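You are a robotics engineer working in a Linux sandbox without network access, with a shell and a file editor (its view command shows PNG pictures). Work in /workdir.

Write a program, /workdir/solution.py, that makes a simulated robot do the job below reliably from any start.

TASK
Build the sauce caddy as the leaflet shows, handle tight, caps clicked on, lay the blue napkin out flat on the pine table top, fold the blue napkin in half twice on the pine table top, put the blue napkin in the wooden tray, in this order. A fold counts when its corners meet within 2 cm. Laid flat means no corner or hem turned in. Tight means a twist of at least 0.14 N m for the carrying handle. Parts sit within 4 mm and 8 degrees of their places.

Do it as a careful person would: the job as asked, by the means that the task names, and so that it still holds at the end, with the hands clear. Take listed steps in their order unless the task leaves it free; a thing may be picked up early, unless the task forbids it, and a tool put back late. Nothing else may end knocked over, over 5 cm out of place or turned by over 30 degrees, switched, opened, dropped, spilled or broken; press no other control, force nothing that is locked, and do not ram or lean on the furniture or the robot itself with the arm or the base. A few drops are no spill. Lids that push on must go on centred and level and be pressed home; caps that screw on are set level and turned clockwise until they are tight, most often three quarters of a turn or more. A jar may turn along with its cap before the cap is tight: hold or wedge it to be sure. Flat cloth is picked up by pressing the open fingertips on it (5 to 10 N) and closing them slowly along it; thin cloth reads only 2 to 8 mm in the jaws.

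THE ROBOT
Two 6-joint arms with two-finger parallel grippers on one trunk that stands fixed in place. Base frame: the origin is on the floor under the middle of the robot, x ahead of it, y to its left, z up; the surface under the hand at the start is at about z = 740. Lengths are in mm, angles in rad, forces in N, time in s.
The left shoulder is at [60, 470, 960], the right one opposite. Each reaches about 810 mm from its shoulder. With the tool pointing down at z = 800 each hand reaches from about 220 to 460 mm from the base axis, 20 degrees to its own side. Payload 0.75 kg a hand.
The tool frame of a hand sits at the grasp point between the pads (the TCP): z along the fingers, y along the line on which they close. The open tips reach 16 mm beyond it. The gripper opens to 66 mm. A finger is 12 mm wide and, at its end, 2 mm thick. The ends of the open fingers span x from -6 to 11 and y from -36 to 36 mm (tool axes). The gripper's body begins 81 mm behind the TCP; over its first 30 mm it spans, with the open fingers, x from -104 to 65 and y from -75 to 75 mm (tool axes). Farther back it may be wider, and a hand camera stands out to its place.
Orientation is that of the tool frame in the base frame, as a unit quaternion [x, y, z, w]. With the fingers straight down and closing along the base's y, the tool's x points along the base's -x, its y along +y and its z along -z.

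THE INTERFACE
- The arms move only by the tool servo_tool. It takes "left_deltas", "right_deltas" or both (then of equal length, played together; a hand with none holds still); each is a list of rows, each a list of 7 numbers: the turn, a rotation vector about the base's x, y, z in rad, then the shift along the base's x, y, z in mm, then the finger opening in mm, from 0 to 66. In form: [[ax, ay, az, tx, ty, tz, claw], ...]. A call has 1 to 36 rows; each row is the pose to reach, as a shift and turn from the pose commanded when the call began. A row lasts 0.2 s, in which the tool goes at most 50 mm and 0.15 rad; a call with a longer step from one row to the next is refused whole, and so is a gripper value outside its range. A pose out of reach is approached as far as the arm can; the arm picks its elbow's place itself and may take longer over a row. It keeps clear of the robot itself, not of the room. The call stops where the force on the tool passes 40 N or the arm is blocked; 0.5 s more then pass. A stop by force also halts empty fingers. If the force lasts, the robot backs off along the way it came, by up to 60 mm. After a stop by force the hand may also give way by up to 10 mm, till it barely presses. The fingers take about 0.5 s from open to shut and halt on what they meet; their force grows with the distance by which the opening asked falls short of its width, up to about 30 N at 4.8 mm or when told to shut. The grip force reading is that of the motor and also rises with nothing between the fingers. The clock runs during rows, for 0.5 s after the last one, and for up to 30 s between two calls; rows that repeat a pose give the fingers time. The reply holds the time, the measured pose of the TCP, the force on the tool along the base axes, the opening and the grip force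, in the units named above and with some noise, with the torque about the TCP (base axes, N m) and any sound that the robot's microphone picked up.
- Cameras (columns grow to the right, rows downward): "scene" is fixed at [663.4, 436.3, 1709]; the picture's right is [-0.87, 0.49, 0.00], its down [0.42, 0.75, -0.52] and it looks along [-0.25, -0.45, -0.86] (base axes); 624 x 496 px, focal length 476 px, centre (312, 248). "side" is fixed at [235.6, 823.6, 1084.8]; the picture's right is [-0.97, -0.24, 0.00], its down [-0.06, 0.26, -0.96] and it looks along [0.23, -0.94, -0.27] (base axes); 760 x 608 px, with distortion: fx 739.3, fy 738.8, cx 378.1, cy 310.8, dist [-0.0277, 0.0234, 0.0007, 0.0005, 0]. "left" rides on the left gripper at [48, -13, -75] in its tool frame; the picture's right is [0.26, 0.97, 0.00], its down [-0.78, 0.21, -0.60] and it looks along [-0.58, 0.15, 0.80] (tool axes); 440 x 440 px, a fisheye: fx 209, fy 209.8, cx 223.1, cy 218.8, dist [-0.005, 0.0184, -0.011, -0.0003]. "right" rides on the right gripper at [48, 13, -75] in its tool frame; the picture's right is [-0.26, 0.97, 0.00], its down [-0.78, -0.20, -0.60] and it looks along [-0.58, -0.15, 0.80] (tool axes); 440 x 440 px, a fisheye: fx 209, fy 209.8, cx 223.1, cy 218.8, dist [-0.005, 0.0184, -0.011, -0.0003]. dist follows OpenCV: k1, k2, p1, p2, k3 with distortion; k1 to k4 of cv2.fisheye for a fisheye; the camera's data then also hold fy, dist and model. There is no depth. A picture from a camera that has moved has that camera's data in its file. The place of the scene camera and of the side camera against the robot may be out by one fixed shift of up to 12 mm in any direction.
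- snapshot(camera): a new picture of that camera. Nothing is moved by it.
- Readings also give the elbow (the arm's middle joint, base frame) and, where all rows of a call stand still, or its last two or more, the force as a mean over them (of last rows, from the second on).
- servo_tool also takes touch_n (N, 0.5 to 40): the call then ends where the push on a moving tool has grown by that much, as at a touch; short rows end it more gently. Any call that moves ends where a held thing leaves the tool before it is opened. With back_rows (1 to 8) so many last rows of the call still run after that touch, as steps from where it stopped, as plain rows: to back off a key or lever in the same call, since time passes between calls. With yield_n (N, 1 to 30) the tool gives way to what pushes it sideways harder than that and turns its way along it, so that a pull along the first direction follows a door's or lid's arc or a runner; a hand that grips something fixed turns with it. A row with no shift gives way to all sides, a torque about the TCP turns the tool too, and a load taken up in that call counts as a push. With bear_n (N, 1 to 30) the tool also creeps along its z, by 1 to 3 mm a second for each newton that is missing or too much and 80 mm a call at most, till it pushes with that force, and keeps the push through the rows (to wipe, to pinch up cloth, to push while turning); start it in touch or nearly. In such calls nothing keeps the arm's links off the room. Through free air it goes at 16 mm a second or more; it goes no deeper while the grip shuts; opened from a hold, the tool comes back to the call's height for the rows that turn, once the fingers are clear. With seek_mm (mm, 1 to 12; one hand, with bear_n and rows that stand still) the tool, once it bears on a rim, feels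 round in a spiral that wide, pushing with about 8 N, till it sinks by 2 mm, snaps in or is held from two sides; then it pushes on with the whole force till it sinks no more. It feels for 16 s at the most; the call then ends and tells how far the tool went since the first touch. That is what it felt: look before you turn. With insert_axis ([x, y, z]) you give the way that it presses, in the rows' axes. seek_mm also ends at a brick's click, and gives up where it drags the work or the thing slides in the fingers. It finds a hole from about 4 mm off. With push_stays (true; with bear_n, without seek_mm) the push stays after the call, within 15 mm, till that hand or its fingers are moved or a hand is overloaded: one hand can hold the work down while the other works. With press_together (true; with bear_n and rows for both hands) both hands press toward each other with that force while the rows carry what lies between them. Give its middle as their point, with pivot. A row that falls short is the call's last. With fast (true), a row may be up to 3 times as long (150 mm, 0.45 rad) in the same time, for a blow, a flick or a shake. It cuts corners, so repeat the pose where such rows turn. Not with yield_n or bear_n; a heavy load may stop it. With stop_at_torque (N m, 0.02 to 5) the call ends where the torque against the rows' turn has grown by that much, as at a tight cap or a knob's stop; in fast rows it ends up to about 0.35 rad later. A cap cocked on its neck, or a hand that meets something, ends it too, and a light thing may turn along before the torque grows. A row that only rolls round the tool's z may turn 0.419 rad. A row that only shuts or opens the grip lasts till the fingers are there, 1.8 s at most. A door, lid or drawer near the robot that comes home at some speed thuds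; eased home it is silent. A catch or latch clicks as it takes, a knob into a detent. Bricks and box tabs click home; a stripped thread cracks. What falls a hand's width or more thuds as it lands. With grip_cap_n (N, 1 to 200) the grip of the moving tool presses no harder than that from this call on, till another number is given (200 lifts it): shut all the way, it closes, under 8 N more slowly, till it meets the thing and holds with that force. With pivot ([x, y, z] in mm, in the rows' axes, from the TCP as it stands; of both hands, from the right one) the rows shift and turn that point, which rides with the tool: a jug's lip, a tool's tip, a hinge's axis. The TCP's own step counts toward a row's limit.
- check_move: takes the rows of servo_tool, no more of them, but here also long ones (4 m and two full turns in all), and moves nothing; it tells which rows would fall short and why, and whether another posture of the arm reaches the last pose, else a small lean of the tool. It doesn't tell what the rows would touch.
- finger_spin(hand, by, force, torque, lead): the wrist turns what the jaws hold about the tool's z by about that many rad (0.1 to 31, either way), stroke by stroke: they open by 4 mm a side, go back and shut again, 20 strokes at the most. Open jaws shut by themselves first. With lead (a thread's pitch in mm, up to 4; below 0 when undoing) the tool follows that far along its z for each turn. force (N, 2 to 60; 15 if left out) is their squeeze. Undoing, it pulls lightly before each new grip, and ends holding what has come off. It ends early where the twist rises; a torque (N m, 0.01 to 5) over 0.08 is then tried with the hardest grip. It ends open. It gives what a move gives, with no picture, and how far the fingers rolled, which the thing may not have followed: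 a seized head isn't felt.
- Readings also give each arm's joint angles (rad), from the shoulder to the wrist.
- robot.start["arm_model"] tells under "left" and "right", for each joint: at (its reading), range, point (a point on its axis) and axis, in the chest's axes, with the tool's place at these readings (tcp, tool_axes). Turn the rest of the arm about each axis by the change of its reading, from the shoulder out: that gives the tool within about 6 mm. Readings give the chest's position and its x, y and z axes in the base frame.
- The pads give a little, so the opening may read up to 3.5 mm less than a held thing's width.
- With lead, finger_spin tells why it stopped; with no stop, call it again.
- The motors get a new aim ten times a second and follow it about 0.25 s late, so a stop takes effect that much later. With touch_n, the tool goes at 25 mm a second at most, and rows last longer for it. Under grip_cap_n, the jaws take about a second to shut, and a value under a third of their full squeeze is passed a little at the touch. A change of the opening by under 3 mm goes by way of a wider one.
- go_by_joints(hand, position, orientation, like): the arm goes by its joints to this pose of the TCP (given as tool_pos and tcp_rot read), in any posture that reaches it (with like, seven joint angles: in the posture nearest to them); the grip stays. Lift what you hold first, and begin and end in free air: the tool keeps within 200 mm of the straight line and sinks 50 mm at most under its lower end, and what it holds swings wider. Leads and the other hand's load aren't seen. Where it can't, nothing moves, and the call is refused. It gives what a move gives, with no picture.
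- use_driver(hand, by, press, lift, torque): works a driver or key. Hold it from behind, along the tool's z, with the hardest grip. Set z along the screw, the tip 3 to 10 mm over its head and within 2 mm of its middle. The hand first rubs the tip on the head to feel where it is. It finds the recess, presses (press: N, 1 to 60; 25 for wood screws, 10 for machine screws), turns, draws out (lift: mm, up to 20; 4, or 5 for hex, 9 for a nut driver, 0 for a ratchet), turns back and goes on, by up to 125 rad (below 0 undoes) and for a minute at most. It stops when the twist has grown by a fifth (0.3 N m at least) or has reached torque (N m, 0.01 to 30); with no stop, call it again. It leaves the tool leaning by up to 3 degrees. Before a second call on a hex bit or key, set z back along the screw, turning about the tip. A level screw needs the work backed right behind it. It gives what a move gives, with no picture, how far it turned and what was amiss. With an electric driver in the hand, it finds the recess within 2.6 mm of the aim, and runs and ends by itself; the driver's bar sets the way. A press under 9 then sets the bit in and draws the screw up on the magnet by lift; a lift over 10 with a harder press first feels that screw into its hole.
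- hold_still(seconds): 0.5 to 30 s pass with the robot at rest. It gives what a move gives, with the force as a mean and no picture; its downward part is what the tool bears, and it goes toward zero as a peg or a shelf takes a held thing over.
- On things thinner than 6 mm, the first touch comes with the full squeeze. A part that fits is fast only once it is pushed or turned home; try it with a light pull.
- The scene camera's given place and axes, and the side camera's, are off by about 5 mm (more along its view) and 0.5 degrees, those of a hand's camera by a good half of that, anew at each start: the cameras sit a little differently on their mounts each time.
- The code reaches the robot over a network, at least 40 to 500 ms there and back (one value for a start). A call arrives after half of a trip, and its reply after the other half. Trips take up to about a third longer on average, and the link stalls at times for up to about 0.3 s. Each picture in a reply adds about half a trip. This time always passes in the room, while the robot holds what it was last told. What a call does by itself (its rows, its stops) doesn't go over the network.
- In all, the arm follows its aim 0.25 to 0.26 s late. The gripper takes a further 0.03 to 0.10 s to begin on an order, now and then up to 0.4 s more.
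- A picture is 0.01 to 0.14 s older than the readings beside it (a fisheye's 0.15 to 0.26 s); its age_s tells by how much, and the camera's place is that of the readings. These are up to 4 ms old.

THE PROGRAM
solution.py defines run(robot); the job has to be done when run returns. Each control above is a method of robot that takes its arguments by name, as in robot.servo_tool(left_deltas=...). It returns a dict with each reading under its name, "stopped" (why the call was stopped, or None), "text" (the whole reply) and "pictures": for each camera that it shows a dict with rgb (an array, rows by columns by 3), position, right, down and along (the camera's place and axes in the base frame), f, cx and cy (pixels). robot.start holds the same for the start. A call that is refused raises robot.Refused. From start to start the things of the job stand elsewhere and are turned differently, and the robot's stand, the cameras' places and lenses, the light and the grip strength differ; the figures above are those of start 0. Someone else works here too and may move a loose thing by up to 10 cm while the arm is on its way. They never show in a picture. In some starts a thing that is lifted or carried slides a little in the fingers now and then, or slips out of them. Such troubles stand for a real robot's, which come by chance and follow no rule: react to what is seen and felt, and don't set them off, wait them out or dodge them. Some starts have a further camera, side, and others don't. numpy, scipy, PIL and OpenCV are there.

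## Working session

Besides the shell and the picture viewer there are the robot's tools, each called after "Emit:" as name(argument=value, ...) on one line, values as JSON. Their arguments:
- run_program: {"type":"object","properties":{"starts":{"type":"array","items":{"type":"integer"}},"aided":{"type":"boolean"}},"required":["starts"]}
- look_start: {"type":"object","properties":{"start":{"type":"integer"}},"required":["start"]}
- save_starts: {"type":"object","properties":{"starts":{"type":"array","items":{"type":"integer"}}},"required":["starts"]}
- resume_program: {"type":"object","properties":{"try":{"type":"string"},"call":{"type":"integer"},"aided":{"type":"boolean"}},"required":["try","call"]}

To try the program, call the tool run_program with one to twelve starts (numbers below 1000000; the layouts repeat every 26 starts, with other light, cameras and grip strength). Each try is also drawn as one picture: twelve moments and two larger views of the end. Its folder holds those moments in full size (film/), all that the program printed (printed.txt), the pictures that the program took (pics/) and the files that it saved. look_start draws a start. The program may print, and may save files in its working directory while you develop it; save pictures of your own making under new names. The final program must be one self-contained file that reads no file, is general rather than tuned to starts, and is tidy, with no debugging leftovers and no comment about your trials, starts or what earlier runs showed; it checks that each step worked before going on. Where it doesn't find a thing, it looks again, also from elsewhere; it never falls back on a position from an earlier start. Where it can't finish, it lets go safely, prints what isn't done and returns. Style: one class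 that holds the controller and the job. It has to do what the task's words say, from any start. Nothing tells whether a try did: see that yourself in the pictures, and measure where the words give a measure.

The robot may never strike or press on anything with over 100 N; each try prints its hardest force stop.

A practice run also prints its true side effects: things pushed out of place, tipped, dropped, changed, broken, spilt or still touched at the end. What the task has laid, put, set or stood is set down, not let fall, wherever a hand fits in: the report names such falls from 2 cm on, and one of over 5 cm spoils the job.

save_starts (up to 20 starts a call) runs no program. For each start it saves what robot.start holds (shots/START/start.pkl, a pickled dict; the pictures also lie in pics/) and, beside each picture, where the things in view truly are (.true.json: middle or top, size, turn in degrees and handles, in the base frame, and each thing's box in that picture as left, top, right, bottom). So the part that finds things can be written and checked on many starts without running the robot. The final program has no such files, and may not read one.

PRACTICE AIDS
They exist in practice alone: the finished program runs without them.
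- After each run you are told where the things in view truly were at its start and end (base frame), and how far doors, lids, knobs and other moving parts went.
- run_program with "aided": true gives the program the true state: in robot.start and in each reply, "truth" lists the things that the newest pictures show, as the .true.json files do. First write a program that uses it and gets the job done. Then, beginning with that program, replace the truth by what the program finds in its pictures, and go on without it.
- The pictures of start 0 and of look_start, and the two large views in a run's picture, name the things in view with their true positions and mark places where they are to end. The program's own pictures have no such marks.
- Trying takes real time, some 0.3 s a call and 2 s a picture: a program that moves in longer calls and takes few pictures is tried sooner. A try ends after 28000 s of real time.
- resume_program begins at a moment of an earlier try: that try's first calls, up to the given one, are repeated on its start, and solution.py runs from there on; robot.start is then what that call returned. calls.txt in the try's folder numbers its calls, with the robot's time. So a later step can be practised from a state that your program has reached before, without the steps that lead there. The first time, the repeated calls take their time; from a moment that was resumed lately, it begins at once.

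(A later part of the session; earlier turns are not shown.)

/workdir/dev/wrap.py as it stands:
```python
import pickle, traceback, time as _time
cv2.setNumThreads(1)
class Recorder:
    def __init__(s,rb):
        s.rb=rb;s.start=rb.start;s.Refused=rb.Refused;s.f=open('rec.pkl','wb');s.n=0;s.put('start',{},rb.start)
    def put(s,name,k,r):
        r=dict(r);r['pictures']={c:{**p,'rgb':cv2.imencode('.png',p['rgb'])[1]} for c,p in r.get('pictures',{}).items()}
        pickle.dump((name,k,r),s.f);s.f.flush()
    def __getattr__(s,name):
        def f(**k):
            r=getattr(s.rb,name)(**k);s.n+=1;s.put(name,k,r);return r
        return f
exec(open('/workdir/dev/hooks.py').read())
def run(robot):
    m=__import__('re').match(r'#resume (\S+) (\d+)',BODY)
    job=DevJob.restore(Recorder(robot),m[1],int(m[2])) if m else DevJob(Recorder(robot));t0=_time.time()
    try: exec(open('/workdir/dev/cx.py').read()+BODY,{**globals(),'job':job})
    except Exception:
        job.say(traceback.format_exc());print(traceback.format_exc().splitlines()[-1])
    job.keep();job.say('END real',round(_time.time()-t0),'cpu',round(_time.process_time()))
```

View /workdir/v/a.png

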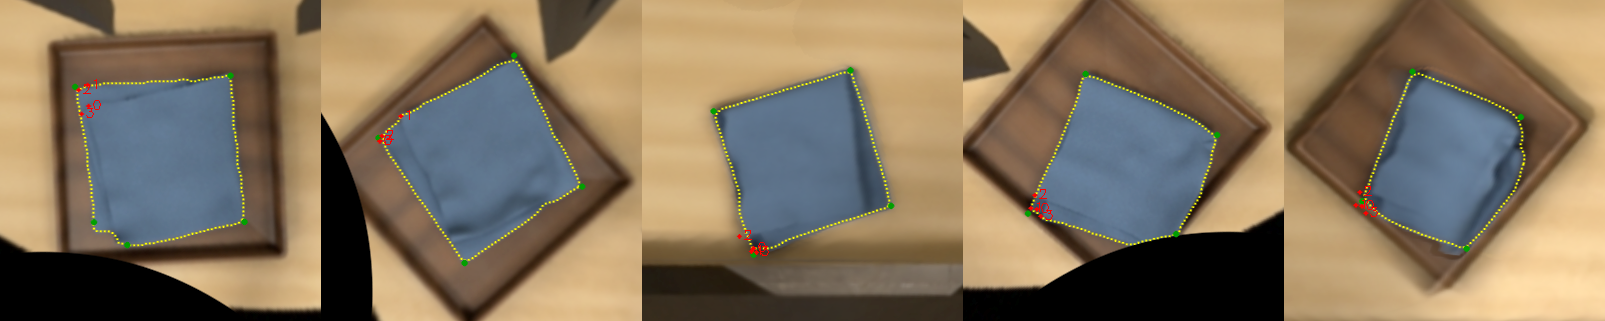

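```bash
cd /workdir; cp -r src dev/src_bak21; wc -l src/*; cat src/85_napkin*
```

```text
   199 src/10_geometry.py
   391 src/20_vision.py
   203 src/25_cloth.py
    76 src/30_room.py
   154 src/50_motion.py
   287 src/60_seeing.py
   144 src/70_planning.py
   361 src/80_caddy.py
   616 src/85_napkin.py
     3 src/99_run.py
  2434 total

    # ------------------------------------------------------------ handling cloth

    def fingertips(self, hand):
        pos, rot = self.tool(hand)
        return pos + rot @ FINGERTIP

    def upright(self, hand):
        """The tool's rotation, were it to point straight down."""
        return pointing(bearing(self.tool(hand)[1][:, 1]) - np.pi / 2)

    def leaning(self, hand, point, rot):
        """The tool's pose with its fingertips at a point, leaning out as far as reach demands."""
        axis, spare = unit(np.cross(point - SHOULDER[hand], UP)), .3 * ramp(point[2] - TABLE, 130, 250)
        for lean in np.arange(0, 1.65, .04):
            leant = turn(axis * lean) @ rot
            pose = point - leant @ FINGERTIP, leant
            q = self.joints_for(hand, pose)
            if q[1] < JOINT_HIGH[1] - .01 and q[2] > JOINT_LOW[2] + .15 + spare * ramp(q[4], .3, .8):
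                break
        return pose

    def lead(self, ways, speed=.6, rest=1, **options):
        """Leads fingertips along ways of (point, rotation); tells whether all got there with cloth."""
        tracks = {}
        for hand, way in ways.items():
            start = (self.fingertips(hand), self.tool(hand)[1])
            tracks[hand] = self.line(hand, [self.leaning(hand, *pose) for a, b in zip([start, *way], way)
                                            for pose in between(a, b, 3)])
        if self.apart(tracks) > min(0, self.apart({hand: track[:1] for hand, track in tracks.items()}) - 10):
            self.follow(tracks, speed, rest, **options)
        return self.holds(ways) and all(norm(self.fingertips(hand) - way[-1][0]) < 35
                                        for hand, way in ways.items())

    def lift(self, hands, height, speed=.6):
        return self.lead({hand: [(self.fingertips(hand) + UP * height, self.tool(hand)[1])]
                          for hand in hands}, speed)

    def holds(self, hands):
        return all(self.gap(hand) > .5 and self.arms[hand].gap == 0 for hand in hands)

    def look_past_arms(self, name):
        """A view in which the arms and the caddy are masked."""
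        view = self.isolate(self.look(name), self.things['table'])
        for hand in set(HANDS) - {name}:
            centres, radii = self.arm_spheres(hand, [self.joints(hand)])
            sizes = (radii + 12) * view.focal[0] / norm(centres[0] - view.pos)
            for pixel, size in zip(np.clip(project(view, centres[0]), -2000, 2000), sizes):
                for mask in (view.free, view.real):
                    cv2.circle(mask, pixel.astype(int).tolist(), int(size) + 1, 0, -1)
        return view

    def view_napkin(self):
        """The napkin's outline, as the fixed camera and both hands see it from above."""
        for _ in range(4):
            poses, near = {}, self.napkin
            for hand in HANDS:
                place = np.array([np.clip(near[0], 340, 400), near[1] + 230 * SIDE[hand], TABLE + 240])
                poses[hand] = self.leaning(hand, place, pointing(-1.4 * SIDE[hand], .55))
                self.arms[hand].gap = OPEN
            self.swing_to(poses, rest=2)
            views = [self.look_past_arms(name) for name in ('scene', *HANDS)]
            outline = cloth_outline(views, at_height(near, TABLE + 2), 300, 450, 2)
            self.recheck(views, self.things['tray'])
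            self.draw('view', views, outline)
            if outline is None:
                views = self.overview() + self.sweep()
                outline = cloth_outline(views, self.things['table'].pos + UP * 2, 350, 700, 5)
            if outline is not None:
                self.napkin, self.rumples = outline.mean(0), rumples(views[-2:], quadrangle(outline))
                if norm(self.napkin - near) < 130 and len(views) == 3:
                    return outline
        raise RuntimeError('the napkin is not to be found')

    def pinch_options(self, hand, spot, turning):
        """Costs and poses for setting the fingertips on a spot and turning afterward, the best first."""
        if distance_to(self.things['tray'], spot.pos) < spot.width / 2 + 12:
            return []
        poses, penalties = [], []
        for step, tilt in product(range(24), (0, .15, .3, .5, .7, .9, -.15, -.3, -.5, -.7, -.9)):
            heading = bearing(spot.across) + np.pi / 2 + step * np.pi / 12
            pos, rot = pinch_pose(spot.pos, pointing(heading, tilt))
            poses.append((pos, rot))
            q = self.joints_for(hand, (pos, rot))
            penalties.append(spot.strict * abs(wrap(step * np.pi / 12, np.pi)) + spot.upright * abs(tilt)
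                             + 5 * ramp(abs(q[5]), 1.6, 2.6) + 3 * ramp(q[1], 1.16, 1.2)
                             + 9 * ramp(abs(wrap(heading + turning + spot.spin + .8 * SIDE[hand])), 2, 2.5))
        cost = self.awkwardness(hand, poses, OPEN, HOVER) + penalties
        return [(cost[i], poses[i]) for i in np.argsort(cost)[:25] if np.isfinite(cost[i])]

    def pinch_poses(self, spots):
        """The cost of getting at these spots, one for each hand named, and the poses for it."""
        best, turning = (np.inf, None), 0.
        if len(spots) == 2 and spots['left'].width > 1:
            turning = np.pi / 2 - bearing(spots['left'].pos - spots['right'].pos)
        for choice in product(*[self.pinch_options(hand, spot, turning) for hand, spot in spots.items()]):
            cost, poses = sum(c[0] for c in choice), dict(zip(spots, (c[1] for c in choice)))
            if cost < best[0]:
                room = self.apart({hand: [self.joints_for(hand, pose)] for hand, pose in poses.items()})
                cost += 3 * np.exp(-room / 25) if room > 20 else np.inf
            if cost < best[0]:
                best = (cost, poses)
        return best

    def share_out(self, *spots):
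        """The cost of getting at one spot or two, and which hand is to take which."""
        choices = [dict(zip(hands, spots)) for hands in permutations(HANDS)]
        costs = [self.pinch_poses(choice)[0] for choice in choices]
        return min(costs), choices[np.argmin(costs)]

    def hover(self, spots):
        """Brings the hands to just above their spots; tells whether they can get there."""
        _, poses = self.pinch_poses(spots)
        if poses is None:
            return False
        for hand in set(HANDS) - set(spots):
            self.park(hand)
        for hand, spot in spots.items():
            self.arms[hand].gap = spot.width
            spot.rot = turn(np.cross(spot.across, UP) * spot.dip) @ poses[hand][1]
        self.swing_to({hand: self.overhead(hand, pose, TABLE + 130) for hand, pose in poses.items()})
        self.follow({hand: self.line(hand, [raised(pose, 45)]) for hand, pose in poses.items()}, .6, rest=2)
        return all(norm(self.tool(hand)[0] - raised(pose, 45)[0]) < 25 for hand, pose in poses.items())

    def aim(self, spots):
        """Corrects the spots by what each hand sees from just above; tells whether the cloth is there."""
        for hand, spot in spots.items():
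            middle = at_height(spot.tip + spot.inward * 15, TABLE + 3)
            outline = cloth_outline([self.look_past_arms(hand)], middle, 36, 36, 1)
            if outline is None:
                return False
            depths = outline @ spot.inward
            cap = outline[depths < depths.min() + 14].mean(0)
            shift = at_height(cap - spot.inward * (cap @ spot.inward - depths.min() + 1) - spot.tip, 0)
            self.say('AIM', hand, shift.round(1), round(shift @ spot.inward, 1), 'dip', round(spot.rot[2, 1] * np.sign(spot.rot[:, 1] @ spot.across), 2), spot.width, spot.depth)
            if norm(shift) > 30:
                return False
            spot.pos, spot.tip = spot.pos + shift, spot.tip + shift
        return True

    def touch_down(self, spots, force):
        for hand, spot in spots.items():
            self.settle(hand, raised(pinch_pose(spot.pos, spot.rot), 8), 2.)
        self.stay(spots, 6, **bearing_down(force))

    def pinch(self, spots):
        """Presses the fingertips on the cloth, level, shuts them along it and lifts a little."""
        self.touch_down(spots, 8)
        for _ in range(2):
            closing = {hand: self.tool(hand)[1][:, 1] for hand in spots}
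            self.send({hand: [(np.zeros(3), turn(np.cross(UP, y) * (y[2] - spots[hand].rot[2, 1])))] * 3
                       for hand, y in closing.items()}, **bearing_down(8))
        self.say('LANDED', {hand: [*(self.fingertips(hand) - spot.pos).round(1).tolist(), round(float(dip_of(spot, self.tool(hand)[1])), 3)] for hand, spot in spots.items()})
        for hand, spot in spots.items():
            spot.pin = self.fingertips(hand) + spot.across * spot.width / 2
        self.slide_fingers(spots, 0., {hand: np.r_[np.cross(spot.across, UP) * spot.roll, spot.anchor / 2]
                                       for hand, spot in spots.items()}, **bearing_down(8))
        self.say('SHUT', {hand: [*(self.fingertips(hand) - spot.pos).round(1).tolist(), round(float(dip_of(spot, self.tool(hand)[1])), 3)] for hand, spot in spots.items()})
        return self.lift(spots, 22, .3)

    def take(self, spots):
        """Pinches the cloth up; a hand that misses it tries again, wider and at another slant."""
        if not self.hover(spots):
            return False
        missing = spots
        for slant in (.02, -.04, .03, 0):
            if not self.aim(missing):
                return False
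            self.pinch(missing)
            self.say('NIP', [(spot.roll, spot.width, self.holds([hand])) for hand, spot in missing.items()])
            missing = {hand: spot for hand, spot in spots.items() if not self.holds([hand])}
            if not missing:
                return True
            for hand, spot in missing.items():
                self.arms[hand].gap = spot.width = min(spot.width + 7, OPEN)
                spot.pos, spot.roll = spot.pos + spot.anchor * 4, .007 - spot.roll
                spot.rot = turn(np.cross(spot.across, UP) * slant) @ spot.rot
            self.lead({hand: [(at_height(spot.pos, TABLE + 45), spot.rot)] for hand, spot in missing.items()}, rest=3)
        return False

    def release(self, hands, drifts=None):
        self.slide_fingers(hands, 30., drifts)
        self.lift(hands, 100, .4)

    def give_up_hold(self):
        """Lowers whatever cloth a hand still holds onto the table, and lets go of it."""
        holding = [hand for hand in HANDS if self.holds([hand])]
        if len(holding) == 1 and self.fingertips(*holding)[2] > TABLE + 90:
            self.arms[OTHER[holding[0]]].gap = OPEN
            self.park(OTHER[holding[0]])
            self.trail(*holding)
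        if holding:
            self.lead({hand: [(at_height(self.fingertips(hand), TABLE + 15), self.tool(hand)[1])]
                       for hand in holding})
            self.slide_fingers(holding, 40.)
        for hand in HANDS:
            if self.fingertips(hand)[2] < TABLE + 80:
                self.lift([hand], 100)

    # ------------------------------------------------------------ laying the napkin flat

    def choose_bench(self):
        """The middle of a free patch of table, within reach of both hands, to spread the napkin on."""
        table, tray, leaflet = (self.things[name] for name in ('table', 'tray', 'leaflet'))
        places = grid((420, 0, TABLE), 30, 300, 5)
        patches = places[:, None] + grid(np.zeros(3), NAPKIN / 2, NAPKIN / 2, 30)
        room = np.minimum(room_among([table, leaflet], patches) - 20, room_among([leaflet, tray], patches) - 35)
        wish = (400, min(0, table.pos[1] + 130), TABLE)
        return places[(norm(places - wish) - 10 * np.minimum(room.min(1), 0)).argmin()]

    def trail(self, hand):
        """Lets the cloth hang from one hand, and draws it out along the table."""
        def way(*stations):
            return {hand: [(np.array([390, first + (last - first) * share, TABLE + z]), pointing(-1.3 * SIDE[hand]))
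                           for share, z in stations]}

        first = np.clip(self.bench[1] + (-170 if hand == 'left' else 230), -200, 200)
        last = np.clip(first + 410 * SIDE[hand], self.bench[1] - 140, self.things['caddy'].pos[1] - 210)
        return (self.lift([hand], 150, 1.) and self.lead(way((0, 400)), 1., rest=4)
                and self.lead(way((.4, 290), (.88, 65))) and self.lead(way((.95, 30), (1, 10))))

    def hang_out(self, place):
        """Raises the cloth with both hands and brings them side by side, leaning apart as need be."""
        chord = self.fingertips('left') - self.fingertips('right')
        start = (self.fingertips('right') + chord / 2, rot_z(bearing(chord) - np.pi / 2))
        end, ways = (place + UP * 335, np.eye(3)), {}
        for lean in (.2, .4, .6, .8):
            holds = {hand: (np.array([0, SIDE[hand] * norm(chord) / 2, 0]),
                            rot_x(-lean * SIDE[hand]) @ start[1].T @ self.upright(hand)) for hand in HANDS}
            if self.apart({hand: [self.joints_for(hand, self.leaning(hand, *compose(raised(end, -300), hold)))]
                           for hand, hold in holds.items()}) > 25:
                break
        for hand, hold in holds.items():
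            now = compose(invert(start), (self.fingertips(hand), self.tool(hand)[1]))
            ways[hand] = list(map(compose, between(start, end, 4), between(now, hold, 4)))
        return self.lead(ways) and {hand: hold[1] for hand, hold in holds.items()}

    def span(self):
        return norm(self.fingertips('left') - self.fingertips('right'))

    def tauten(self, force=3):
        """Draws the hands apart until the cloth between them is taut."""
        for hand in HANDS * 2:
            before = self.span()
            self.stay([hand], 14, bear_n=force, insert_axis=[0, SIDE[hand], 0])
            if self.span() < before + 12 or not self.holds(HANDS):
                break
        self.hang('taut')

    def spread(self, sense):
        """Lets the cloth hang taut between both hands; lays it out toward the robot, or away at -1."""
        def ways(*stations):
            return {hand: [(np.array([x, self.bench[1] + SIDE[hand] * self.span() / 2, TABLE + z]), rot)
                           for x, z in stations] for hand, rot in rots.items()}

        rots = self.lift(HANDS, 120) and self.hang_out(self.bench)
        if not rots:
            return False
        self.tauten()
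        depth = np.interp(self.span(), (180, 255, 380), (310, 280, 210))
        first, last = np.clip(self.bench[0] + sense * 230, 190, 640), self.bench[0] - sense * 126 + 6
        return (self.lead(ways((first, depth + 30)), rest=4)
                and self.lead(ways(*[(first + (last - first) * share, z)
< truncated lines 276-339 >
...d) + hem * (pull - 8), self.tool(hand)[1])] for hand in HANDS},
                      .3, **bearing_down(4))
        self.lift(HANDS, 80)

    def smooth(self, outline):
        """Smooths the near hem and the far one, until the napkin lies on the bench; gives its outline then."""
        hem = FAR if self.napkin[0] < self.bench[0] - 15 else -FAR
        for count in range(4):
            self.smooth_hem(outline, hem)
            outline, hem = self.view_napkin(), -hem
            if area(outline) < .75 * NAPKIN ** 2 or count and abs(self.napkin[0] - self.bench[0]) < 25:
                break
        return outline

    def lay_flat(self):
        """Takes the napkin up and lays it out anew until it lies flat; gives its outline."""
        self.crease, before, tolerance = np.inf, 0., 13.5
        for attempt in range(18):
            outline, turn_over = self.view_napkin(), None
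            self.bench = self.choose_bench()
            share = area(outline) / NAPKIN ** 2
            self.say('FLAW', unevenness(outline), sides_of(quadrangle(outline)).round(), chamfers(outline).round(), share)
            if share > .77:
                turn_over = False
            if share > .77 and norm(self.napkin - self.bench) < 70:
                outline = self.smooth(outline)
                self.say('FLAW', unevenness(outline), sides_of(quadrangle(outline)).round(), chamfers(outline).round())
                if unevenness(outline) < tolerance and abs(self.napkin[0] - self.bench[0]) < 30:
                    return outline
                turn_over, tolerance = chamfers(outline).max() > 17, min(tolerance + 1.5, 17)
            stuck = self.crease < np.inf and share < min(.5, 1.05 * before)
            if stuck or not self.take_by_hem(outline, .3 if attempt else 1.5, turn_over):
                self.take_by_tip(outline)
            self.give_up_hold()
            before = share
        raise RuntimeError('the napkin would not lie flat')

    # ------------------------------------------------------------ folding and putting away

    def fold(self, corners):
        """Takes the far corners up and turns them over onto the near ones."""
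        def ways(*stations):
            ends = {hand: inside(targets[hand], *inset) for hand, inset in insets.items()}
            if doubled:
                ends['right'] = ends['left'] + unit(targets['right'].pos - targets['left'].pos) * span
            return {hand: [(at_height(start + (ends[hand] - start) * share, TABLE + z),
                            rot_y(-P['tilt'] * ramp(share, .5, .95))
                            @ rot_x(-SIDE[hand] * .25 * doubled * ramp(z, -5, 50))
                            @ rot_z(spots[hand].spin * min(1, 1.2 * share)) @ spots[hand].rot)
                           for share, z in stations] for hand, start in starts.items()}

        moving = {hand: corner_of(corners, FAR, LEFT * SIDE[hand]) for hand in HANDS}
        targets = {hand: corner_of(corners, -FAR, LEFT * SIDE[hand]) for hand in HANDS}
        doubled = sides_of(corners).min() < 200
        spots = {hand: fold_spot(corner, P['bite2'] if doubled else P['bite1']) for hand, corner in moving.items()}
        if doubled:
            spots['left'].dip, spots['left'].roll = P['dip2'], P['roll2']
            spots['left'].upright, spots['right'].upright = 5., .5
        if not self.take(spots):
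            return False
        self.hang('held')
        if doubled and self.layer_left_lying('left', spots['left']):
            self.uncurl({hand: -spot.inward * 15 for hand, spot in spots.items()}, 9)
            return False
        self.say('TILT', [spot.rot[2, 0].round(2) for spot in spots.values()])
        starts, span = {hand: self.fingertips(hand) for hand in HANDS}, self.span()
        insets = {hand: abs((spot.pin - spot.tip) @ moving[hand].rot)[:2] + P['slack2' if doubled else 'slack'] for hand, spot in spots.items()}
        self.say('INSETS', [inset.round() for inset in insets.values()])
        if not self.lead(ways((.08, 50), (.27, 95), (.54, 118)), .4, rest=2):
            return False
        self.hang('up')
        views = self.measure_corners(targets.values())
        behind = at_height((self.fingertips('left') + self.fingertips('right')) / 2 + FAR * 67, TABLE + 10)
        if doubled and cloth_at(views[1:], grid(behind, 20, 80, 4)).sum() > 8:
            self.say('LOST')
            self.grip('right', OPEN)
            return False
        if not self.lead(ways((.72, 106), (.87, 80), (.95, P['drop'] + 16)), .35, rest=2):
            return False
        self.measure_corners(targets.values())
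        if not self.lead(ways((1, P['drop'] + 3 * doubled)), .3, rest=2):
            return False
        self.hang('down')
        self.slide_fingers(HANDS, 30.)
        self.hang('open')
        self.lead({hand: [(self.fingertips(hand) - inward_of(target) * way + UP * z, self.tool(hand)[1])
                          for way, z in ((25, 0), (35, 50))] for hand, target in targets.items()}, .4)
        self.hang('wiped')
        self.stroke_out({hand: stroke_spot(targets[hand], 46) for hand in HANDS[:1 if doubled else 2]})
        self.hang('off')
        self.napkin = corners.mean(0) - FAR * HALVED / 2
        return True

    def layer_left_lying(self, hand, spot):
        """Tells whether there is still cloth where the corner lay that the hand has just taken up."""
        self.lift([hand], 20, .4)
        patch = at_height(spot.tip + spot.inward * 8, TABLE + 3) + grid(np.zeros(3), 10, 10, 2)
        view = self.look_past_arms(hand)
        self.say('LYING', cloth_at([view], patch).mean(), spot.tip.round().tolist(), spot.inward.round(2).tolist())
        self.hang('lying')
        return cloth_at([view], patch).mean() > P['lying']

    def stroke_out(self, spots):
        """Strokes the cloth at the spots, with both hands at once where they have room."""
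        places = [spot.pos for spot in spots.values()]
        together = norm(places[0] - places[-1]) > 180
        for group in [spots] if together else [{hand: spot} for hand, spot in spots.items()]:
            if self.stroke(group):
                self.lift(group, 80)

    def mend(self, corners):
        """Strokes the upper layer of a fold out toward the near hem, and into its corners."""
        near = {hand: corner_of(corners, -FAR, LEFT * SIDE[hand]) for hand in HANDS}
        self.stroke_out({hand: hem_spot(corner) for hand, corner in near.items()})
        self.hang('brushed')
        self.stroke_out({hand: stroke_spot(near[hand], 52) for hand in HANDS[::-1]})
        self.hang('mended')

    def uncurl(self, tips, height):
        """Lets go of corners that were turned over, and brushes their curled tips out along these vectors."""
        self.slide_fingers(tips, 40.)
        self.hang('open')
        self.lead({hand: [(at_height(self.fingertips(hand) + unit(tip) * way, TABLE + height), self.tool(hand)[1])
                          for way in (8, norm(tip) + P['beyond'])] for hand, tip in tips.items()}, .25)
        self.hang('wiped')
        if P['iron']:
            self.stay(tips, 7, **bearing_down(5))
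            self.hang('pressed')
        self.lift(tips, 100, .4)

    def fold_across(self, corners):
        return self.fold(corners)

    def measure_corners(self, corners):
        """Fits corners of the cloth to what the cameras see; gives the views."""
        views = [self.look_past_arms(name) for name in ('scene', *HANDS)]
        for corner in corners:
            self.measure(views, corner, [0, 0, .06, 25, 25, 0], reaches=(40, 25, 14, 8, 5))
        return views

    def fold_along(self, corners):
        if np.ptp(corners[:, 1]) > np.ptp(corners[:, 0]):
            self.swivel(corners)
            corners = quadrangle(self.view_napkin())
        return self.fold(corners)

    def swivel(self, corners):
        """Slides the napkin round by a quarter turn under the fingertips."""
        spots = {hand: press_spot(inside(corner_of(corners, -FAR * SIDE[hand], LEFT * SIDE[hand]), 32, 32))
                 for hand in HANDS}
        if not self.hover(spots):
            return
        self.touch_down(spots, 3)
        start = (corners.mean(0), corner_of(corners, FAR, LEFT).rot)
        place = self.bench + (-5, np.clip(70 - self.bench[1], -75, 130), 2)
        way = between(start, (place, rot_z(-np.pi / 2)), 4)
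        self.lead({hand: [compose(pose, compose(invert(start), (self.fingertips(hand), self.upright(hand))))
                          for pose in way] for hand in HANDS}, .4, **bearing_down(3))
        self.hang('swivelled')
        self.lift(HANDS, 80)
        self.napkin = place

    def draw_into_tray(self, corners):
        """Takes the folded napkin by its closed corner and draws it, low, over a corner of the tray."""
        hand, back = 'right', corner_of(corners, FAR, -LEFT)
        self.find_tray()
        tray, spot = self.things['tray'], fold_spot(back, P['bite3'])
        entry = least_turned(tray.rot @ rot_z(np.pi / 4), rot_z(bearing(tray.pos - self.bench - FAR * 60)))[:, 0]
        spot.spin = wrap(bearing(entry) - bearing(-spot.inward))
        if not self.take({hand: spot}):
            return False
        self.hang('held')
        start, rim = at_height(self.fingertips(hand), TABLE), tray.pos - entry * 120
        curve = CubicHermiteSpline((0, 1), (start, rim), norm(rim - start) * np.array([-spot.inward, entry]))
        hold = rot_z(-bearing(-spot.inward)) @ self.upright(hand)
        way = [(curve(t) + UP * min(P['high'], 300 * t), rot_z(bearing(curve(t, 1))) @ hold) for t in np.linspace(0, 1, 9)[1:]]
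        if not self.lead({hand: way}, .4):
            return False
        self.hang('rim')
        if not self.lead({hand: [(tray.pos + UP * (P['high'] + 10), way[-1][1])]}, .3):
            return False
        self.hang('mid')
        if not self.lead({hand: [(tray.pos + entry * x + UP * z, way[-1][1]) for x, z in ((50, 55), (72, 18))]}, .3):
            return False
        self.hang('down')
        self.release([hand], {hand: np.r_[0, 0, 0, -entry / 2]})
        self.hang('laid')
        self.napkin = tray.pos
        return True

    def find_tray(self):
        """Measures the tray anew; gives the views of it."""
        tray = self.things['tray']
        for _ in range(3):
            if tray.pos is None:
                self.locate(tray)
            close = self.look_at(tray.pos, grid(tray.pos + UP * 270, 120, 120, 60))
            views = [self.look_past_arms('scene')] + close
            if self.recheck(views, tray):
                return views
            tray.pos = None
        raise RuntimeError('the tray is not to be found')

    def view_in_tray(self):
        """The napkin's outline if it lies wholly in the tray, else None."""
        view, tray = self.find_tray()[-1], self.things['tray']
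        outline = cloth_outline([view], tray.pos + UP * 10, 250, 250, 2)
        self.draw('tray', [view], outline)
        if outline is None or abs((outline - tray.pos) @ tray.rot).max() > BOX['tray'][0] - 4:
            return None
        self.rumples = rumples([view], quadrangle(outline))
        return outline

    def untidiness(self, outline, width, length):
        """How far the cloth that was just seen is from a smooth rectangle; under 1 it is neat."""
        self.say('UNTIDY', round(flaw(outline, width, length), 1), round(self.rumples, 2), sides_of(quadrangle(outline)).round())
        return max(flaw(outline, width, length) / 13, self.rumples / .24)

    def put_napkin_away(self):
        """Goes from step to step as each is seen to have worked, and back if the napkin is upset."""
        self.heap = np.zeros((0, 3))
        for tolerance in (1, 1, 1.2, 1.5, 3):
            self.steps_done = 1
            outline = self.lay_flat()
            self.steps_done = 2
            outline = self.fold_and_stow(outline, tolerance)
            if self.steps_done == len(STEPS):
                return
            if flaw(outline, HALVED, FLAT) < 45 or flaw(outline, HALVED, HALVED) < 45:
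                corner = corner_of(quadrangle(outline), -FAR, LEFT)
                self.shake_out(nip_spot(corner.pos, inward_of(corner), inward_of(corner), 40, 30.))
        raise RuntimeError('the napkin would not stay neatly folded')

    def fold_and_stow(self, outline, tolerance):
        """Does the steps from the flat napkin on, for as long as it stays neat; gives its outline then."""
        steps = [(self.fold_across, FLAT), (self.fold_along, HALVED), (self.draw_into_tray, HALVED)]
        size = (FLAT, FLAT)
        for _ in range(9):
            step, length = steps[self.steps_done - 2]
            self.say('STEP', step.__name__)
            done = step(quadrangle(outline))
            self.give_up_hold()
            stowed = self.view_in_tray() if step == self.draw_into_tray else None
            if stowed is not None:
                self.steps_done += self.untidiness(stowed, *size) < 2 * tolerance
                return stowed
            outline = self.view_napkin()
            if done and step != self.draw_into_tray:
                if self.untidiness(outline, HALVED, length) > 1 and flaw(outline, HALVED, length) < 40:
                    self.mend(quadrangle(outline))
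                    outline = self.view_napkin()
                size = (HALVED, length)
            if self.untidiness(outline, *size) > tolerance * (1 if done else 1.3):
                break
            self.steps_done += done and step != self.draw_into_tray
        return outline

    # ------------------------------------------------------------ the job

    def free_hands(self):
        """Sets down whatever the hands hold, and takes them out of the way."""
        for hand, arm in self.arms.items():
            if arm.load is not None and arm.load.kind == 'caddy':
                self.lower(hand, at_height(arm.load.pos, TABLE))
                self.let_go(hand)
            elif arm.load is not None:
                spots = self.free_spots(arm.load)
                self.set_down(hand, spots[(norm(spots - arm.load.pos) + norm(spots - SHOULDER[hand]).clip(450)).argmin()])
        self.give_up_hold()
        for hand in HANDS:
            self.park(hand)

    def attempt(self, step, *arguments):
        """Tells whether a step could be done; if not, says why and frees the hands."""
        try:
            step(*arguments)
            return True
        except (RuntimeError, self.robot.Refused) as trouble:
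            print(f'Trouble: {trouble}.')
        if step != self.free_hands:
            self.attempt(self.free_hands)
        return False

    def run(self):
        if self.attempt(self.survey) and self.attempt(self.build_caddy):
            self.say('BUILT')
            self.steps_done = 1
            for step in (self.free_hands, self.put_napkin_away, self.free_hands):
                self.attempt(step)
        print('Not done: ' + '; '.join(STEPS[self.steps_done:]) if STEPS[self.steps_done:] else 'All done.')
```

```bash
cd /workdir; cat src/25_cloth*; cat src/99_run*; cat dev/full.py; cat dev/build.py
```

```text
# ---------------------------------------------------------------- the napkin's shape

def cloth_at(views, points):
    """Which points look like cloth in all the views that can tell."""
    cloth = bare = 0
    for view in views:
        pixels = project(view, points)
        weight = sample(view.real, pixels) * view.focal[0] / norm(points - view.pos)
        cloth += weight * sample(view.maps['cloth'], pixels)
        bare += weight * sample(view.maps['bare'], pixels)
    return cloth > len(views) * bare + .1


def cloth_outline(views, centre, half_x, half_y, step):
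    """The largest patch of cloth on a level, as points 1 mm apart that run anticlockwise."""
    points = grid(centre, half_x, half_y, step).reshape(-1, int(2 * half_x / step) + 1, 3)
    mask = cv2.morphologyEx(cloth_at(views, points).astype(np.uint8), cv2.MORPH_OPEN, np.ones((3, 3)))
    contours, _ = cv2.findContours(mask, cv2.RETR_EXTERNAL, cv2.CHAIN_APPROX_NONE)
    contour = max(contours, key=cv2.contourArea, default=None)
    if contour is None or cv2.contourArea(contour) * step ** 2 < 600:
        return None
    edge = gaussian_filter1d(points[contour[::-1, 0, 1], contour[::-1, 0, 0]], 1, axis=0, mode='wrap')
    run = np.cumsum(norm(edge - np.roll(edge, 1, 0)))
    return np.transpose([np.interp(np.arange(run[-1]), run, axis, period=run[-1]) for axis in edge.T])


def area(outline):
    return np.cross(outline, np.roll(outline, -1, 0))[:, 2].sum() / 2


def edge_line(run):
    """A point on the straight line through a run of points, and its direction along the run."""
    dx, dy, x, y = cv2.fitLine(run[:, :2].astype(np.float32), cv2.DIST_HUBER, 0, .01, .01).ravel()
    direction = np.array([dx, dy, 0.])
    return np.array([x, y, run[0, 2]]), direction * np.sign((run[-1] - run[0]) @ direction)


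def crossing(line, other):
    return line[0] + line[1] * (np.cross(other[0] - line[0], other[1])[2]
                                / (np.cross(line[1], other[1])[2] + 1e-9))


def corners_of(outline):
    """The outline's salient corners, anticlockwise."""
    ahead, behind = np.roll(outline, -24, 0) - outline, np.roll(outline, 24, 0) - outline
    angles = (bearing(behind.T) - bearing(ahead.T)) % (2 * np.pi)
    corners = []
    for index in np.flatnonzero((angles < 2.6) & (angles == minimum_filter1d(angles, 41, mode='wrap'))):
        first, second = [edge_line(outline[(index + sign * np.arange(8, 45)) % len(outline)])
                         for sign in (1, -1)]
        pos = crossing(first, second)
        blunt = norm(outline[index] - pos)
        angle = (bearing(second[1]) - bearing(first[1])) % (2 * np.pi)
        corners.append(Record(index=index, pos=pos if blunt < 7 else outline[index], angle=angle,
                              inward=rot_z(angle / 2) @ first[1], blunt=blunt))
    return corners


def quadrangle(outline):
    """Where the four straight sides that fit an outline meet, anticlockwise."""
    box = cv2.boxPoints(cv2.minAreaRect(outline[:, :2].astype(np.float32)))
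    ends = sorted(norm(outline[:, :2] - corner).argmin() for corner in box)
    sides = [edge_line(outline[np.linspace(a, b, 60)[6:-6].astype(int) % len(outline)])
             for a, b in zip(ends, [*ends[1:], ends[0] + len(outline)])]
    return np.array([crossing(sides[k - 1], sides[k]) for k in range(4)])


def cloth_corner(pos, facing, side):
    """A corner whose frame's x points out over its hem, and whose flank is on the left (1) or right (-1)."""
    return Record(name='corner', kind='corner', colour='cloth', side=side, pos=pos, rot=rot_z(bearing(facing)))


def facings_of(corners):
    return unit(np.cross(np.roll(corners, -1, 0) - corners, UP))


def corner_of(corners, hem, flank):
    """The corner between the sides that face these two ways."""
    facings = facings_of(corners)
    k = (facings @ hem).argmax()
    side = int(np.cross(hem, flank)[2])
    return cloth_corner(corners[(k + (side > 0)) % 4], facings[k], side)


def inside(corner, from_hem, from_flank):
    return at_height(corner.pos - corner.rot @ (from_hem, corner.side * from_flank, 0), TABLE)


def inward_of(corner):
    return unit(inside(corner, 1, 1) - inside(corner, 0, 0))


def sides_of(corners):
    return norm(np.roll(corners, -1, 0) - corners)


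def flaw(outline, width, length):
    """By how much an outline misses a rectangle of this size: in a side, a diagonal or a corner."""
    corners = quadrangle(outline)
    diagonals = norm(corners[:2] - corners[2:])
    return max(*abs(np.sort(sides_of(corners)) - (width, width, length, length)),
               abs(diagonals[0] - diagonals[1]) / 2, *chamfers(outline))


def chamfers(outline):
    """How far a four-sided outline falls short of each of its corners."""
    return norm(outline[:, None] - quadrangle(outline)).min(0)


def unevenness(outline):
    """How much of a corner or hem is missing from the outline of the flat napkin."""
    return max(*chamfers(outline), *abs(sides_of(quadrangle(outline)) - FLAT) / 2,
               .85 * (FLAT - area(outline) / FLAT))


def rumples(views, corners):
    """How dark the lines of shadow within a four-sided cloth are; a part that has fallen back casts them."""
    points = grid(at_height(corners.mean(0), TABLE + 6), 170, 170, 1).reshape(341, 341, 3)
    inner = ((points[..., None, :] - corners) * facings_of(corners)).sum(-1).max(-1) < -22
    darkest = 0.
    for view in views:
        pixels = project(view, points)
        light = cv2.GaussianBlur(np.log(sample(view.smooth, pixels)[..., 1:].sum(-1) + .03), (0, 0), 1)
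        lines = cv2.morphologyEx(light, cv2.MORPH_BLACKHAT, cv2.getStructuringElement(cv2.MORPH_ELLIPSE, (17, 17)))
        cloth = cv2.erode(sample(view.real, pixels) * sample(view.maps['blue'], pixels), np.ones((13, 13))) > .5
        darkest = max(darkest, np.sort(lines * (cloth & inner), None)[-60])
    return darkest


def likely_hems(outline, crease):
    """Pairs of corners with a long, straight edge between them, the most like a hem first.

    Edges along the crease, the line by which the cloth was last held, count for less.
    """
    pairs = []
    for a, b in permutations(corners_of(outline), 2):
        length = norm(b.pos - a.pos)
        run = np.roll(outline, -a.index, 0)[:(b.index - a.index) % len(outline)]
        bulge = (run - a.pos) @ np.cross(unit(b.pos - a.pos), UP)
        score = min(length, 290) / 100 - max(length - 315, 0) / 15 - bulge.max() / 30 + bulge.min() / 80
        for corner in (a, b):
            score -= max(corner.angle - 1.6, .3 * (1.4 - corner.angle), 0) + min(corner.blunt, 10) / 30
        if max(abs(a.pos[0] - crease), abs(b.pos[0] - crease)) < 60:
            score -= 2
        if length > 165 and score > 0:
            pairs.append(Record(score=score, ends=(a, b)))
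    return sorted(pairs, key=lambda pair: -pair.score)


def nip_spot(tip, inward, across, depth, width):
    """Where and how to pin the cloth with one finger and sweep its tip up against it with the other."""
    return Record(tip=tip, inward=inward, depth=depth, pos=tip + inward * depth, across=across, width=width,
                  strict=4, upright=2., anchor=across, dip=P['dip'], roll=P['roll'], spin=0.)


def dip_of(spot, rot):
    """By what angle the tool's outer finger is lower than its inner one."""
    return rot[2, 1] * np.sign(rot[:, 1] @ spot.across)


def corner_spot(corner, other=None):
    """The nip for a corner, at best nearly square to the hem that leads to another."""
    across = corner.inward
    if other is not None:
        normal = unit(np.cross(UP, other.pos - corner.pos))
        across = unit(across + normal * (normal @ across) * 1.4)
    return nip_spot(corner.pos, corner.inward, across, P['depth'], 30.)


def press_spot(pos):
    """Where to set the shut fingers on the cloth."""
    return Record(pos=pos, across=FAR, width=1., strict=0, upright=1.5, anchor=np.zeros(3), dip=0., spin=0.)


def stroke_spot(corner, depth):
    """Where to set the shut fingers behind a corner, and how far to open them."""
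    spot = press_spot(at_height(corner.pos, TABLE) + inward_of(corner) * depth)
    spot.across, spot.stroke, spot.strict, spot.dip = inward_of(corner), min(depth + 10, OPEN), 4, -.0007 * depth
    return spot


def hem_spot(corner):
    """Where to set the shut fingers to stroke a whole hem out that has fallen back."""
    spot = stroke_spot(corner, 90)
    spot.pos, spot.across = inside(corner, 88, 24), -corner.rot[:, 0]
    return spot


def fold_spot(corner, bite):
    """The nip that takes all layers of a corner, this far along its diagonal, to turn it over."""
    spot = nip_spot(corner.pos, inward_of(corner), inward_of(corner), (bite - 5) / 2, bite + 5.)
    spot.dip, spot.roll, spot.spin = .027, .001, -corner.side * P['spin']
    return spot


def bearing_down(force):
    return dict(bear_n=force, insert_axis=[0, 0, -1])


P = dict(lying=.45, tilt=0., slack=(18, 8), slack2=(18, -7), drop=40, roll2=.004, depth=12., dip2=.06, drift=.65, spin=1.45, bite1=28, bite2=31, bite3=45, high=62, iron=0, beyond=22, dip=.03, roll=.006)



def run(robot):
    Job(robot).run()
def limit(T):
    view=job.view_napkin
    def v():
        o=view()
        if job.reading['t']>T:raise KeyError('time')
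        return o
    job.view_napkin=v
limit(1380)
def build():
    t=job.things['tray'].pos
    key='A' if norm(np.array([(406,-464),(435,-369),(575,-419),(409,-306),(463,-465),(420,-124)])-t[:2]).min()<15 else 'B'
    P.update(dict(A=dict(drop=40,tilt=.4,slack=(18,8),slack2=(18,-7)),B=dict(drop=50,tilt=0,slack=(22,8),slack2=(22,-7)))[key]);job.say('VAR',key)
    job.attempt(DevJob.build_caddy,job)
job.build_caddy=build
job.run()
"""build.py final | build.py dev 'python statements using job'"""
import sys,glob
src=''.join(open(f).read() for f in sorted(glob.glob('/workdir/src/*.py')))
open('/workdir/dev/sol.py','w').write(src)
if len(sys.argv)>1:
    if sys.argv[1]=='dev':
        body=sys.argv[2] if len(sys.argv)>2 else 'job.run()'
        if body.endswith('.py'): body=open(body).read()
        src+='\n\nBODY='+repr(body)+'\n'+open('/workdir/dev/wrap.py').read()
    open('/workdir/solution.py','w').write(src)
compile(src,'x','exec')
```

```bash
cd /workdir; sed -n 240,312p src/85_napkin.py; cat dev/wrap.py; cat dev/x2.py; cat dev/body; cat dev/keys.py
```

```text
    def tauten(self, force=3):
        """Draws the hands apart until the cloth between them is taut."""
        for hand in HANDS * 2:
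            before = self.span()
            self.stay([hand], 14, bear_n=force, insert_axis=[0, SIDE[hand], 0])
            if self.span() < before + 12 or not self.holds(HANDS):
                break
        self.hang('taut')

    def spread(self, sense):
        """Lets the cloth hang taut between both hands; lays it out toward the robot, or away at -1."""
        def ways(*stations):
            return {hand: [(np.array([x, self.bench[1] + SIDE[hand] * self.span() / 2, TABLE + z]), rot)
                           for x, z in stations] for hand, rot in rots.items()}

        rots = self.lift(HANDS, 120) and self.hang_out(self.bench)
        if not rots:
            return False
        self.tauten()
        depth = np.interp(self.span(), (180, 255, 380), (310, 280, 210))
        first, last = np.clip(self.bench[0] + sense * 230, 190, 640), self.bench[0] - sense * 126 + 6
        return (self.lead(ways((first, depth + 30)), rest=4)
                and self.lead(ways(*[(first + (last - first) * share, z)
                                     for share, z in ((.03, depth + 12), (.26, depth - 35), (.92, 20), (1, 6))])))

    def take_by_hem(self, outline, least, turn_over):
        """Spreads the cloth by the ends of what looks most like a hem; tells whether there was one."""
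        for pair in likely_hems(outline, self.crease)[:4]:
            cost, spots = self.share_out(*[corner_spot(*ends) for ends in permutations(pair.ends)])
            self.say('PAIR', round(pair.score, 2), [c.pos[:2].round().tolist() for c in pair.ends], cost)
            if pair.score > least and cost < 16:
                break
        else:
            return False
        chord = spots['left'].pos - spots['right'].pos
        sense = np.sign((outline.mean(0) - spots['right'].pos) @ np.cross(chord, UP))
        if turn_over is None:
            turn_over = sense > 0 and self.crease < self.bench[0]
        self.crease = np.inf
        self.say('OVER', turn_over)
        if self.take(spots) and self.spread(-sense if turn_over else sense):
            self.napkin, self.crease = self.bench, self.fingertips('left')[0]
            if turn_over:
                self.uncurl(dict.fromkeys(HANDS, sense * FAR * 22), 4)
            else:
                self.release(HANDS)
        return True

    def take_by_tip(self, outline):
        """Trails the cloth by a corner that sticks far out."""
        self.crease = np.inf
        for corner in sorted(corners_of(outline), key=lambda c: 30 * c.angle - norm(c.pos - outline.mean(0))):
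            if self.shake_out(corner_spot(corner)):
                return
        raise RuntimeError('no hand can get at the napkin')

    def shake_out(self, spot):
        """Trails the cloth by a spot; tells whether a hand could get at that."""
        cost, spots = self.share_out(spot)
        if cost < 8 and self.take(spots) and self.trail(*spots):
            self.napkin = self.bench
            self.release(spots)
        self.give_up_hold()
        return cost < 8

    def stroke(self, spots):
        """Pins the cloth with one finger of each hand, and strokes a corner flat with the other."""
        if not self.hover(spots):
            return False
        self.touch_down(spots, 6)
        self.hang('pinned')
        closing = {hand: self.tool(hand)[1][:, 1] for hand in spots}
import pickle, traceback, time as _time
cv2.setNumThreads(1)
class Recorder:
    def __init__(s,rb):
        s.rb=rb;s.start=rb.start;s.Refused=rb.Refused;s.f=open('rec.pkl','wb');s.n=0;s.put('start',{},rb.start)
    def put(s,name,k,r):
        r=dict(r);r['pictures']={c:{**p,'rgb':cv2.imencode('.png',p['rgb'])[1]} for c,p in r.get('pictures',{}).items()}
        pickle.dump((name,k,r),s.f);s.f.flush()
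    def __getattr__(s,name):
        def f(**k):
            r=getattr(s.rb,name)(**k);s.n+=1;s.put(name,k,r);return r
        return f
exec(open('/workdir/dev/hooks.py').read())
def run(robot):
    m=__import__('re').match(r'#resume (\S+) (\d+)',BODY)
    job=DevJob.restore(Recorder(robot),m[1],int(m[2])) if m else DevJob(Recorder(robot));t0=_time.time()
    try: exec(open('/workdir/dev/cx.py').read()+BODY,{**globals(),'job':job})
    except Exception:
        job.say(traceback.format_exc());print(traceback.format_exc().splitlines()[-1])
    job.keep();job.say('END real',round(_time.time()-t0),'cpu',round(_time.process_time()))
rng=np.random.default_rng(int(abs(job.reading['left_tool_pos'][0]*10+job.reading['right_tool_pos'][1]*1000)))
key=KEYS.get(int(round(job.reading['left_tool_pos'][0]*10)),'A')
def clear(job,t,to):
    for _ in range(3):
        c=job.grasp_costs('right',t,(t.pos,t.rot),22)
        if job.pick('right',t,TILTS[c.argmin()]):
            s=job.free_spots(t);job.set_down('right',s[norm(s-to).argmin()]);break
        if t.pos is None:job.locate(t)
def prep(job):
    job.survey();job.say('VAR',key)
    c=job.things['caddy'];d=rot_z(.245)@LEFT;R=pointing(.245-np.pi/2);p=at_height(c.pos-d*92,TABLE+36)
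    job.park('right');job.arms['left'].gap=OPEN;job.travel('left',(p+UP*70,R));job.move('left',(p,R),speed=.4,rest=1);job.move('left',(p+d*105,R),speed=.3,rest=1)
    job.move('left',(p+d*90,R),(p+d*90+UP*120,R));c.pos=np.array([366.,273,TABLE]);job.park('left')
    job.attempt(clear,job,job.things['handle'],(430,-620,TABLE))
    job.attempt(clear,job,min((t for t in job.things.values() if t.kind=='cap'),key=lambda t:abs(t.pos[1])),(560,-620,TABLE))
    job.heap=np.zeros((0,3));job.free_hands();job.say('BUILT')
    job.choose_bench=lambda:np.array([420.,-20,TABLE]);job.bench=job.choose_bench()
def cycle(job,tray):
    c=job.lay_flat()
    for step in (job.fold_across,job.fold_along):
        for _ in range(3):
            job.say('STEP',step.__name__);r=step(c);job.give_up_hold();c=quadrangle(job.view_napkin())
            if r:break
    if tray:
        job.say('STEP tray');job.draw_into_tray(c);job.give_up_hold();job.view_in_tray()
def limit(T):
    view=job.view_napkin
    def v():
        o=view()
        if job.reading['t']>T:raise KeyError('time')
        return o
    job.view_napkin=v
P.update(dict(A=dict(drop=26,slack=(17,7),dip2=.06,roll2=.004),B=dict(drop=38,slack=(22,10),dip2=.08,roll2=.001))[key])
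prep(job);limit(440)
try:c=job.lay_flat();del job.view_napkin
except KeyError:
    del job.view_napkin;o=job.view_napkin();c=quadrangle(o);job.say('TIMEOUT',unevenness(o))
    if unevenness(o)>30:raise
def do(step,c):
    job.say('STEP',step.__name__,key);r=step(c);job.give_up_hold();o=job.view_napkin();c=quadrangle(o)
    job.say('FLAW',flaw(o,146,290 if step==job.fold_across else 146),sides_of(c).round());return r,c
r,c=do(job.fold_across,c)
if not r:r,c=do(job.fold_across,c)
r,c=do(job.fold_along,c)
import pickle,sys,json
S=[8+26*k for k in range(12)];K={}
for i,s in enumerate(S):
    st=pickle.load(open(f'/workdir/shots/{s}/start.pkl','rb'))
    K[int(round(st['left_tool_pos'][0]*10))]=sys.argv[1][i%len(sys.argv[1])]
    if len(sys.argv)>2:
        j=json.load(open(f'/workdir/shots/{s}/pics/000_scene.true.json'));j=j if isinstance(j,list) else j['things']
        print(s,'side' in st['pictures'],st['left_tool_pos'],[t.get('own_corners') for t in j if 'napkin' in t['name']],[t['centre'] for t in j if 'leaf' in t['name']])
assert len(K)==12
print('KEYS=',K)
```

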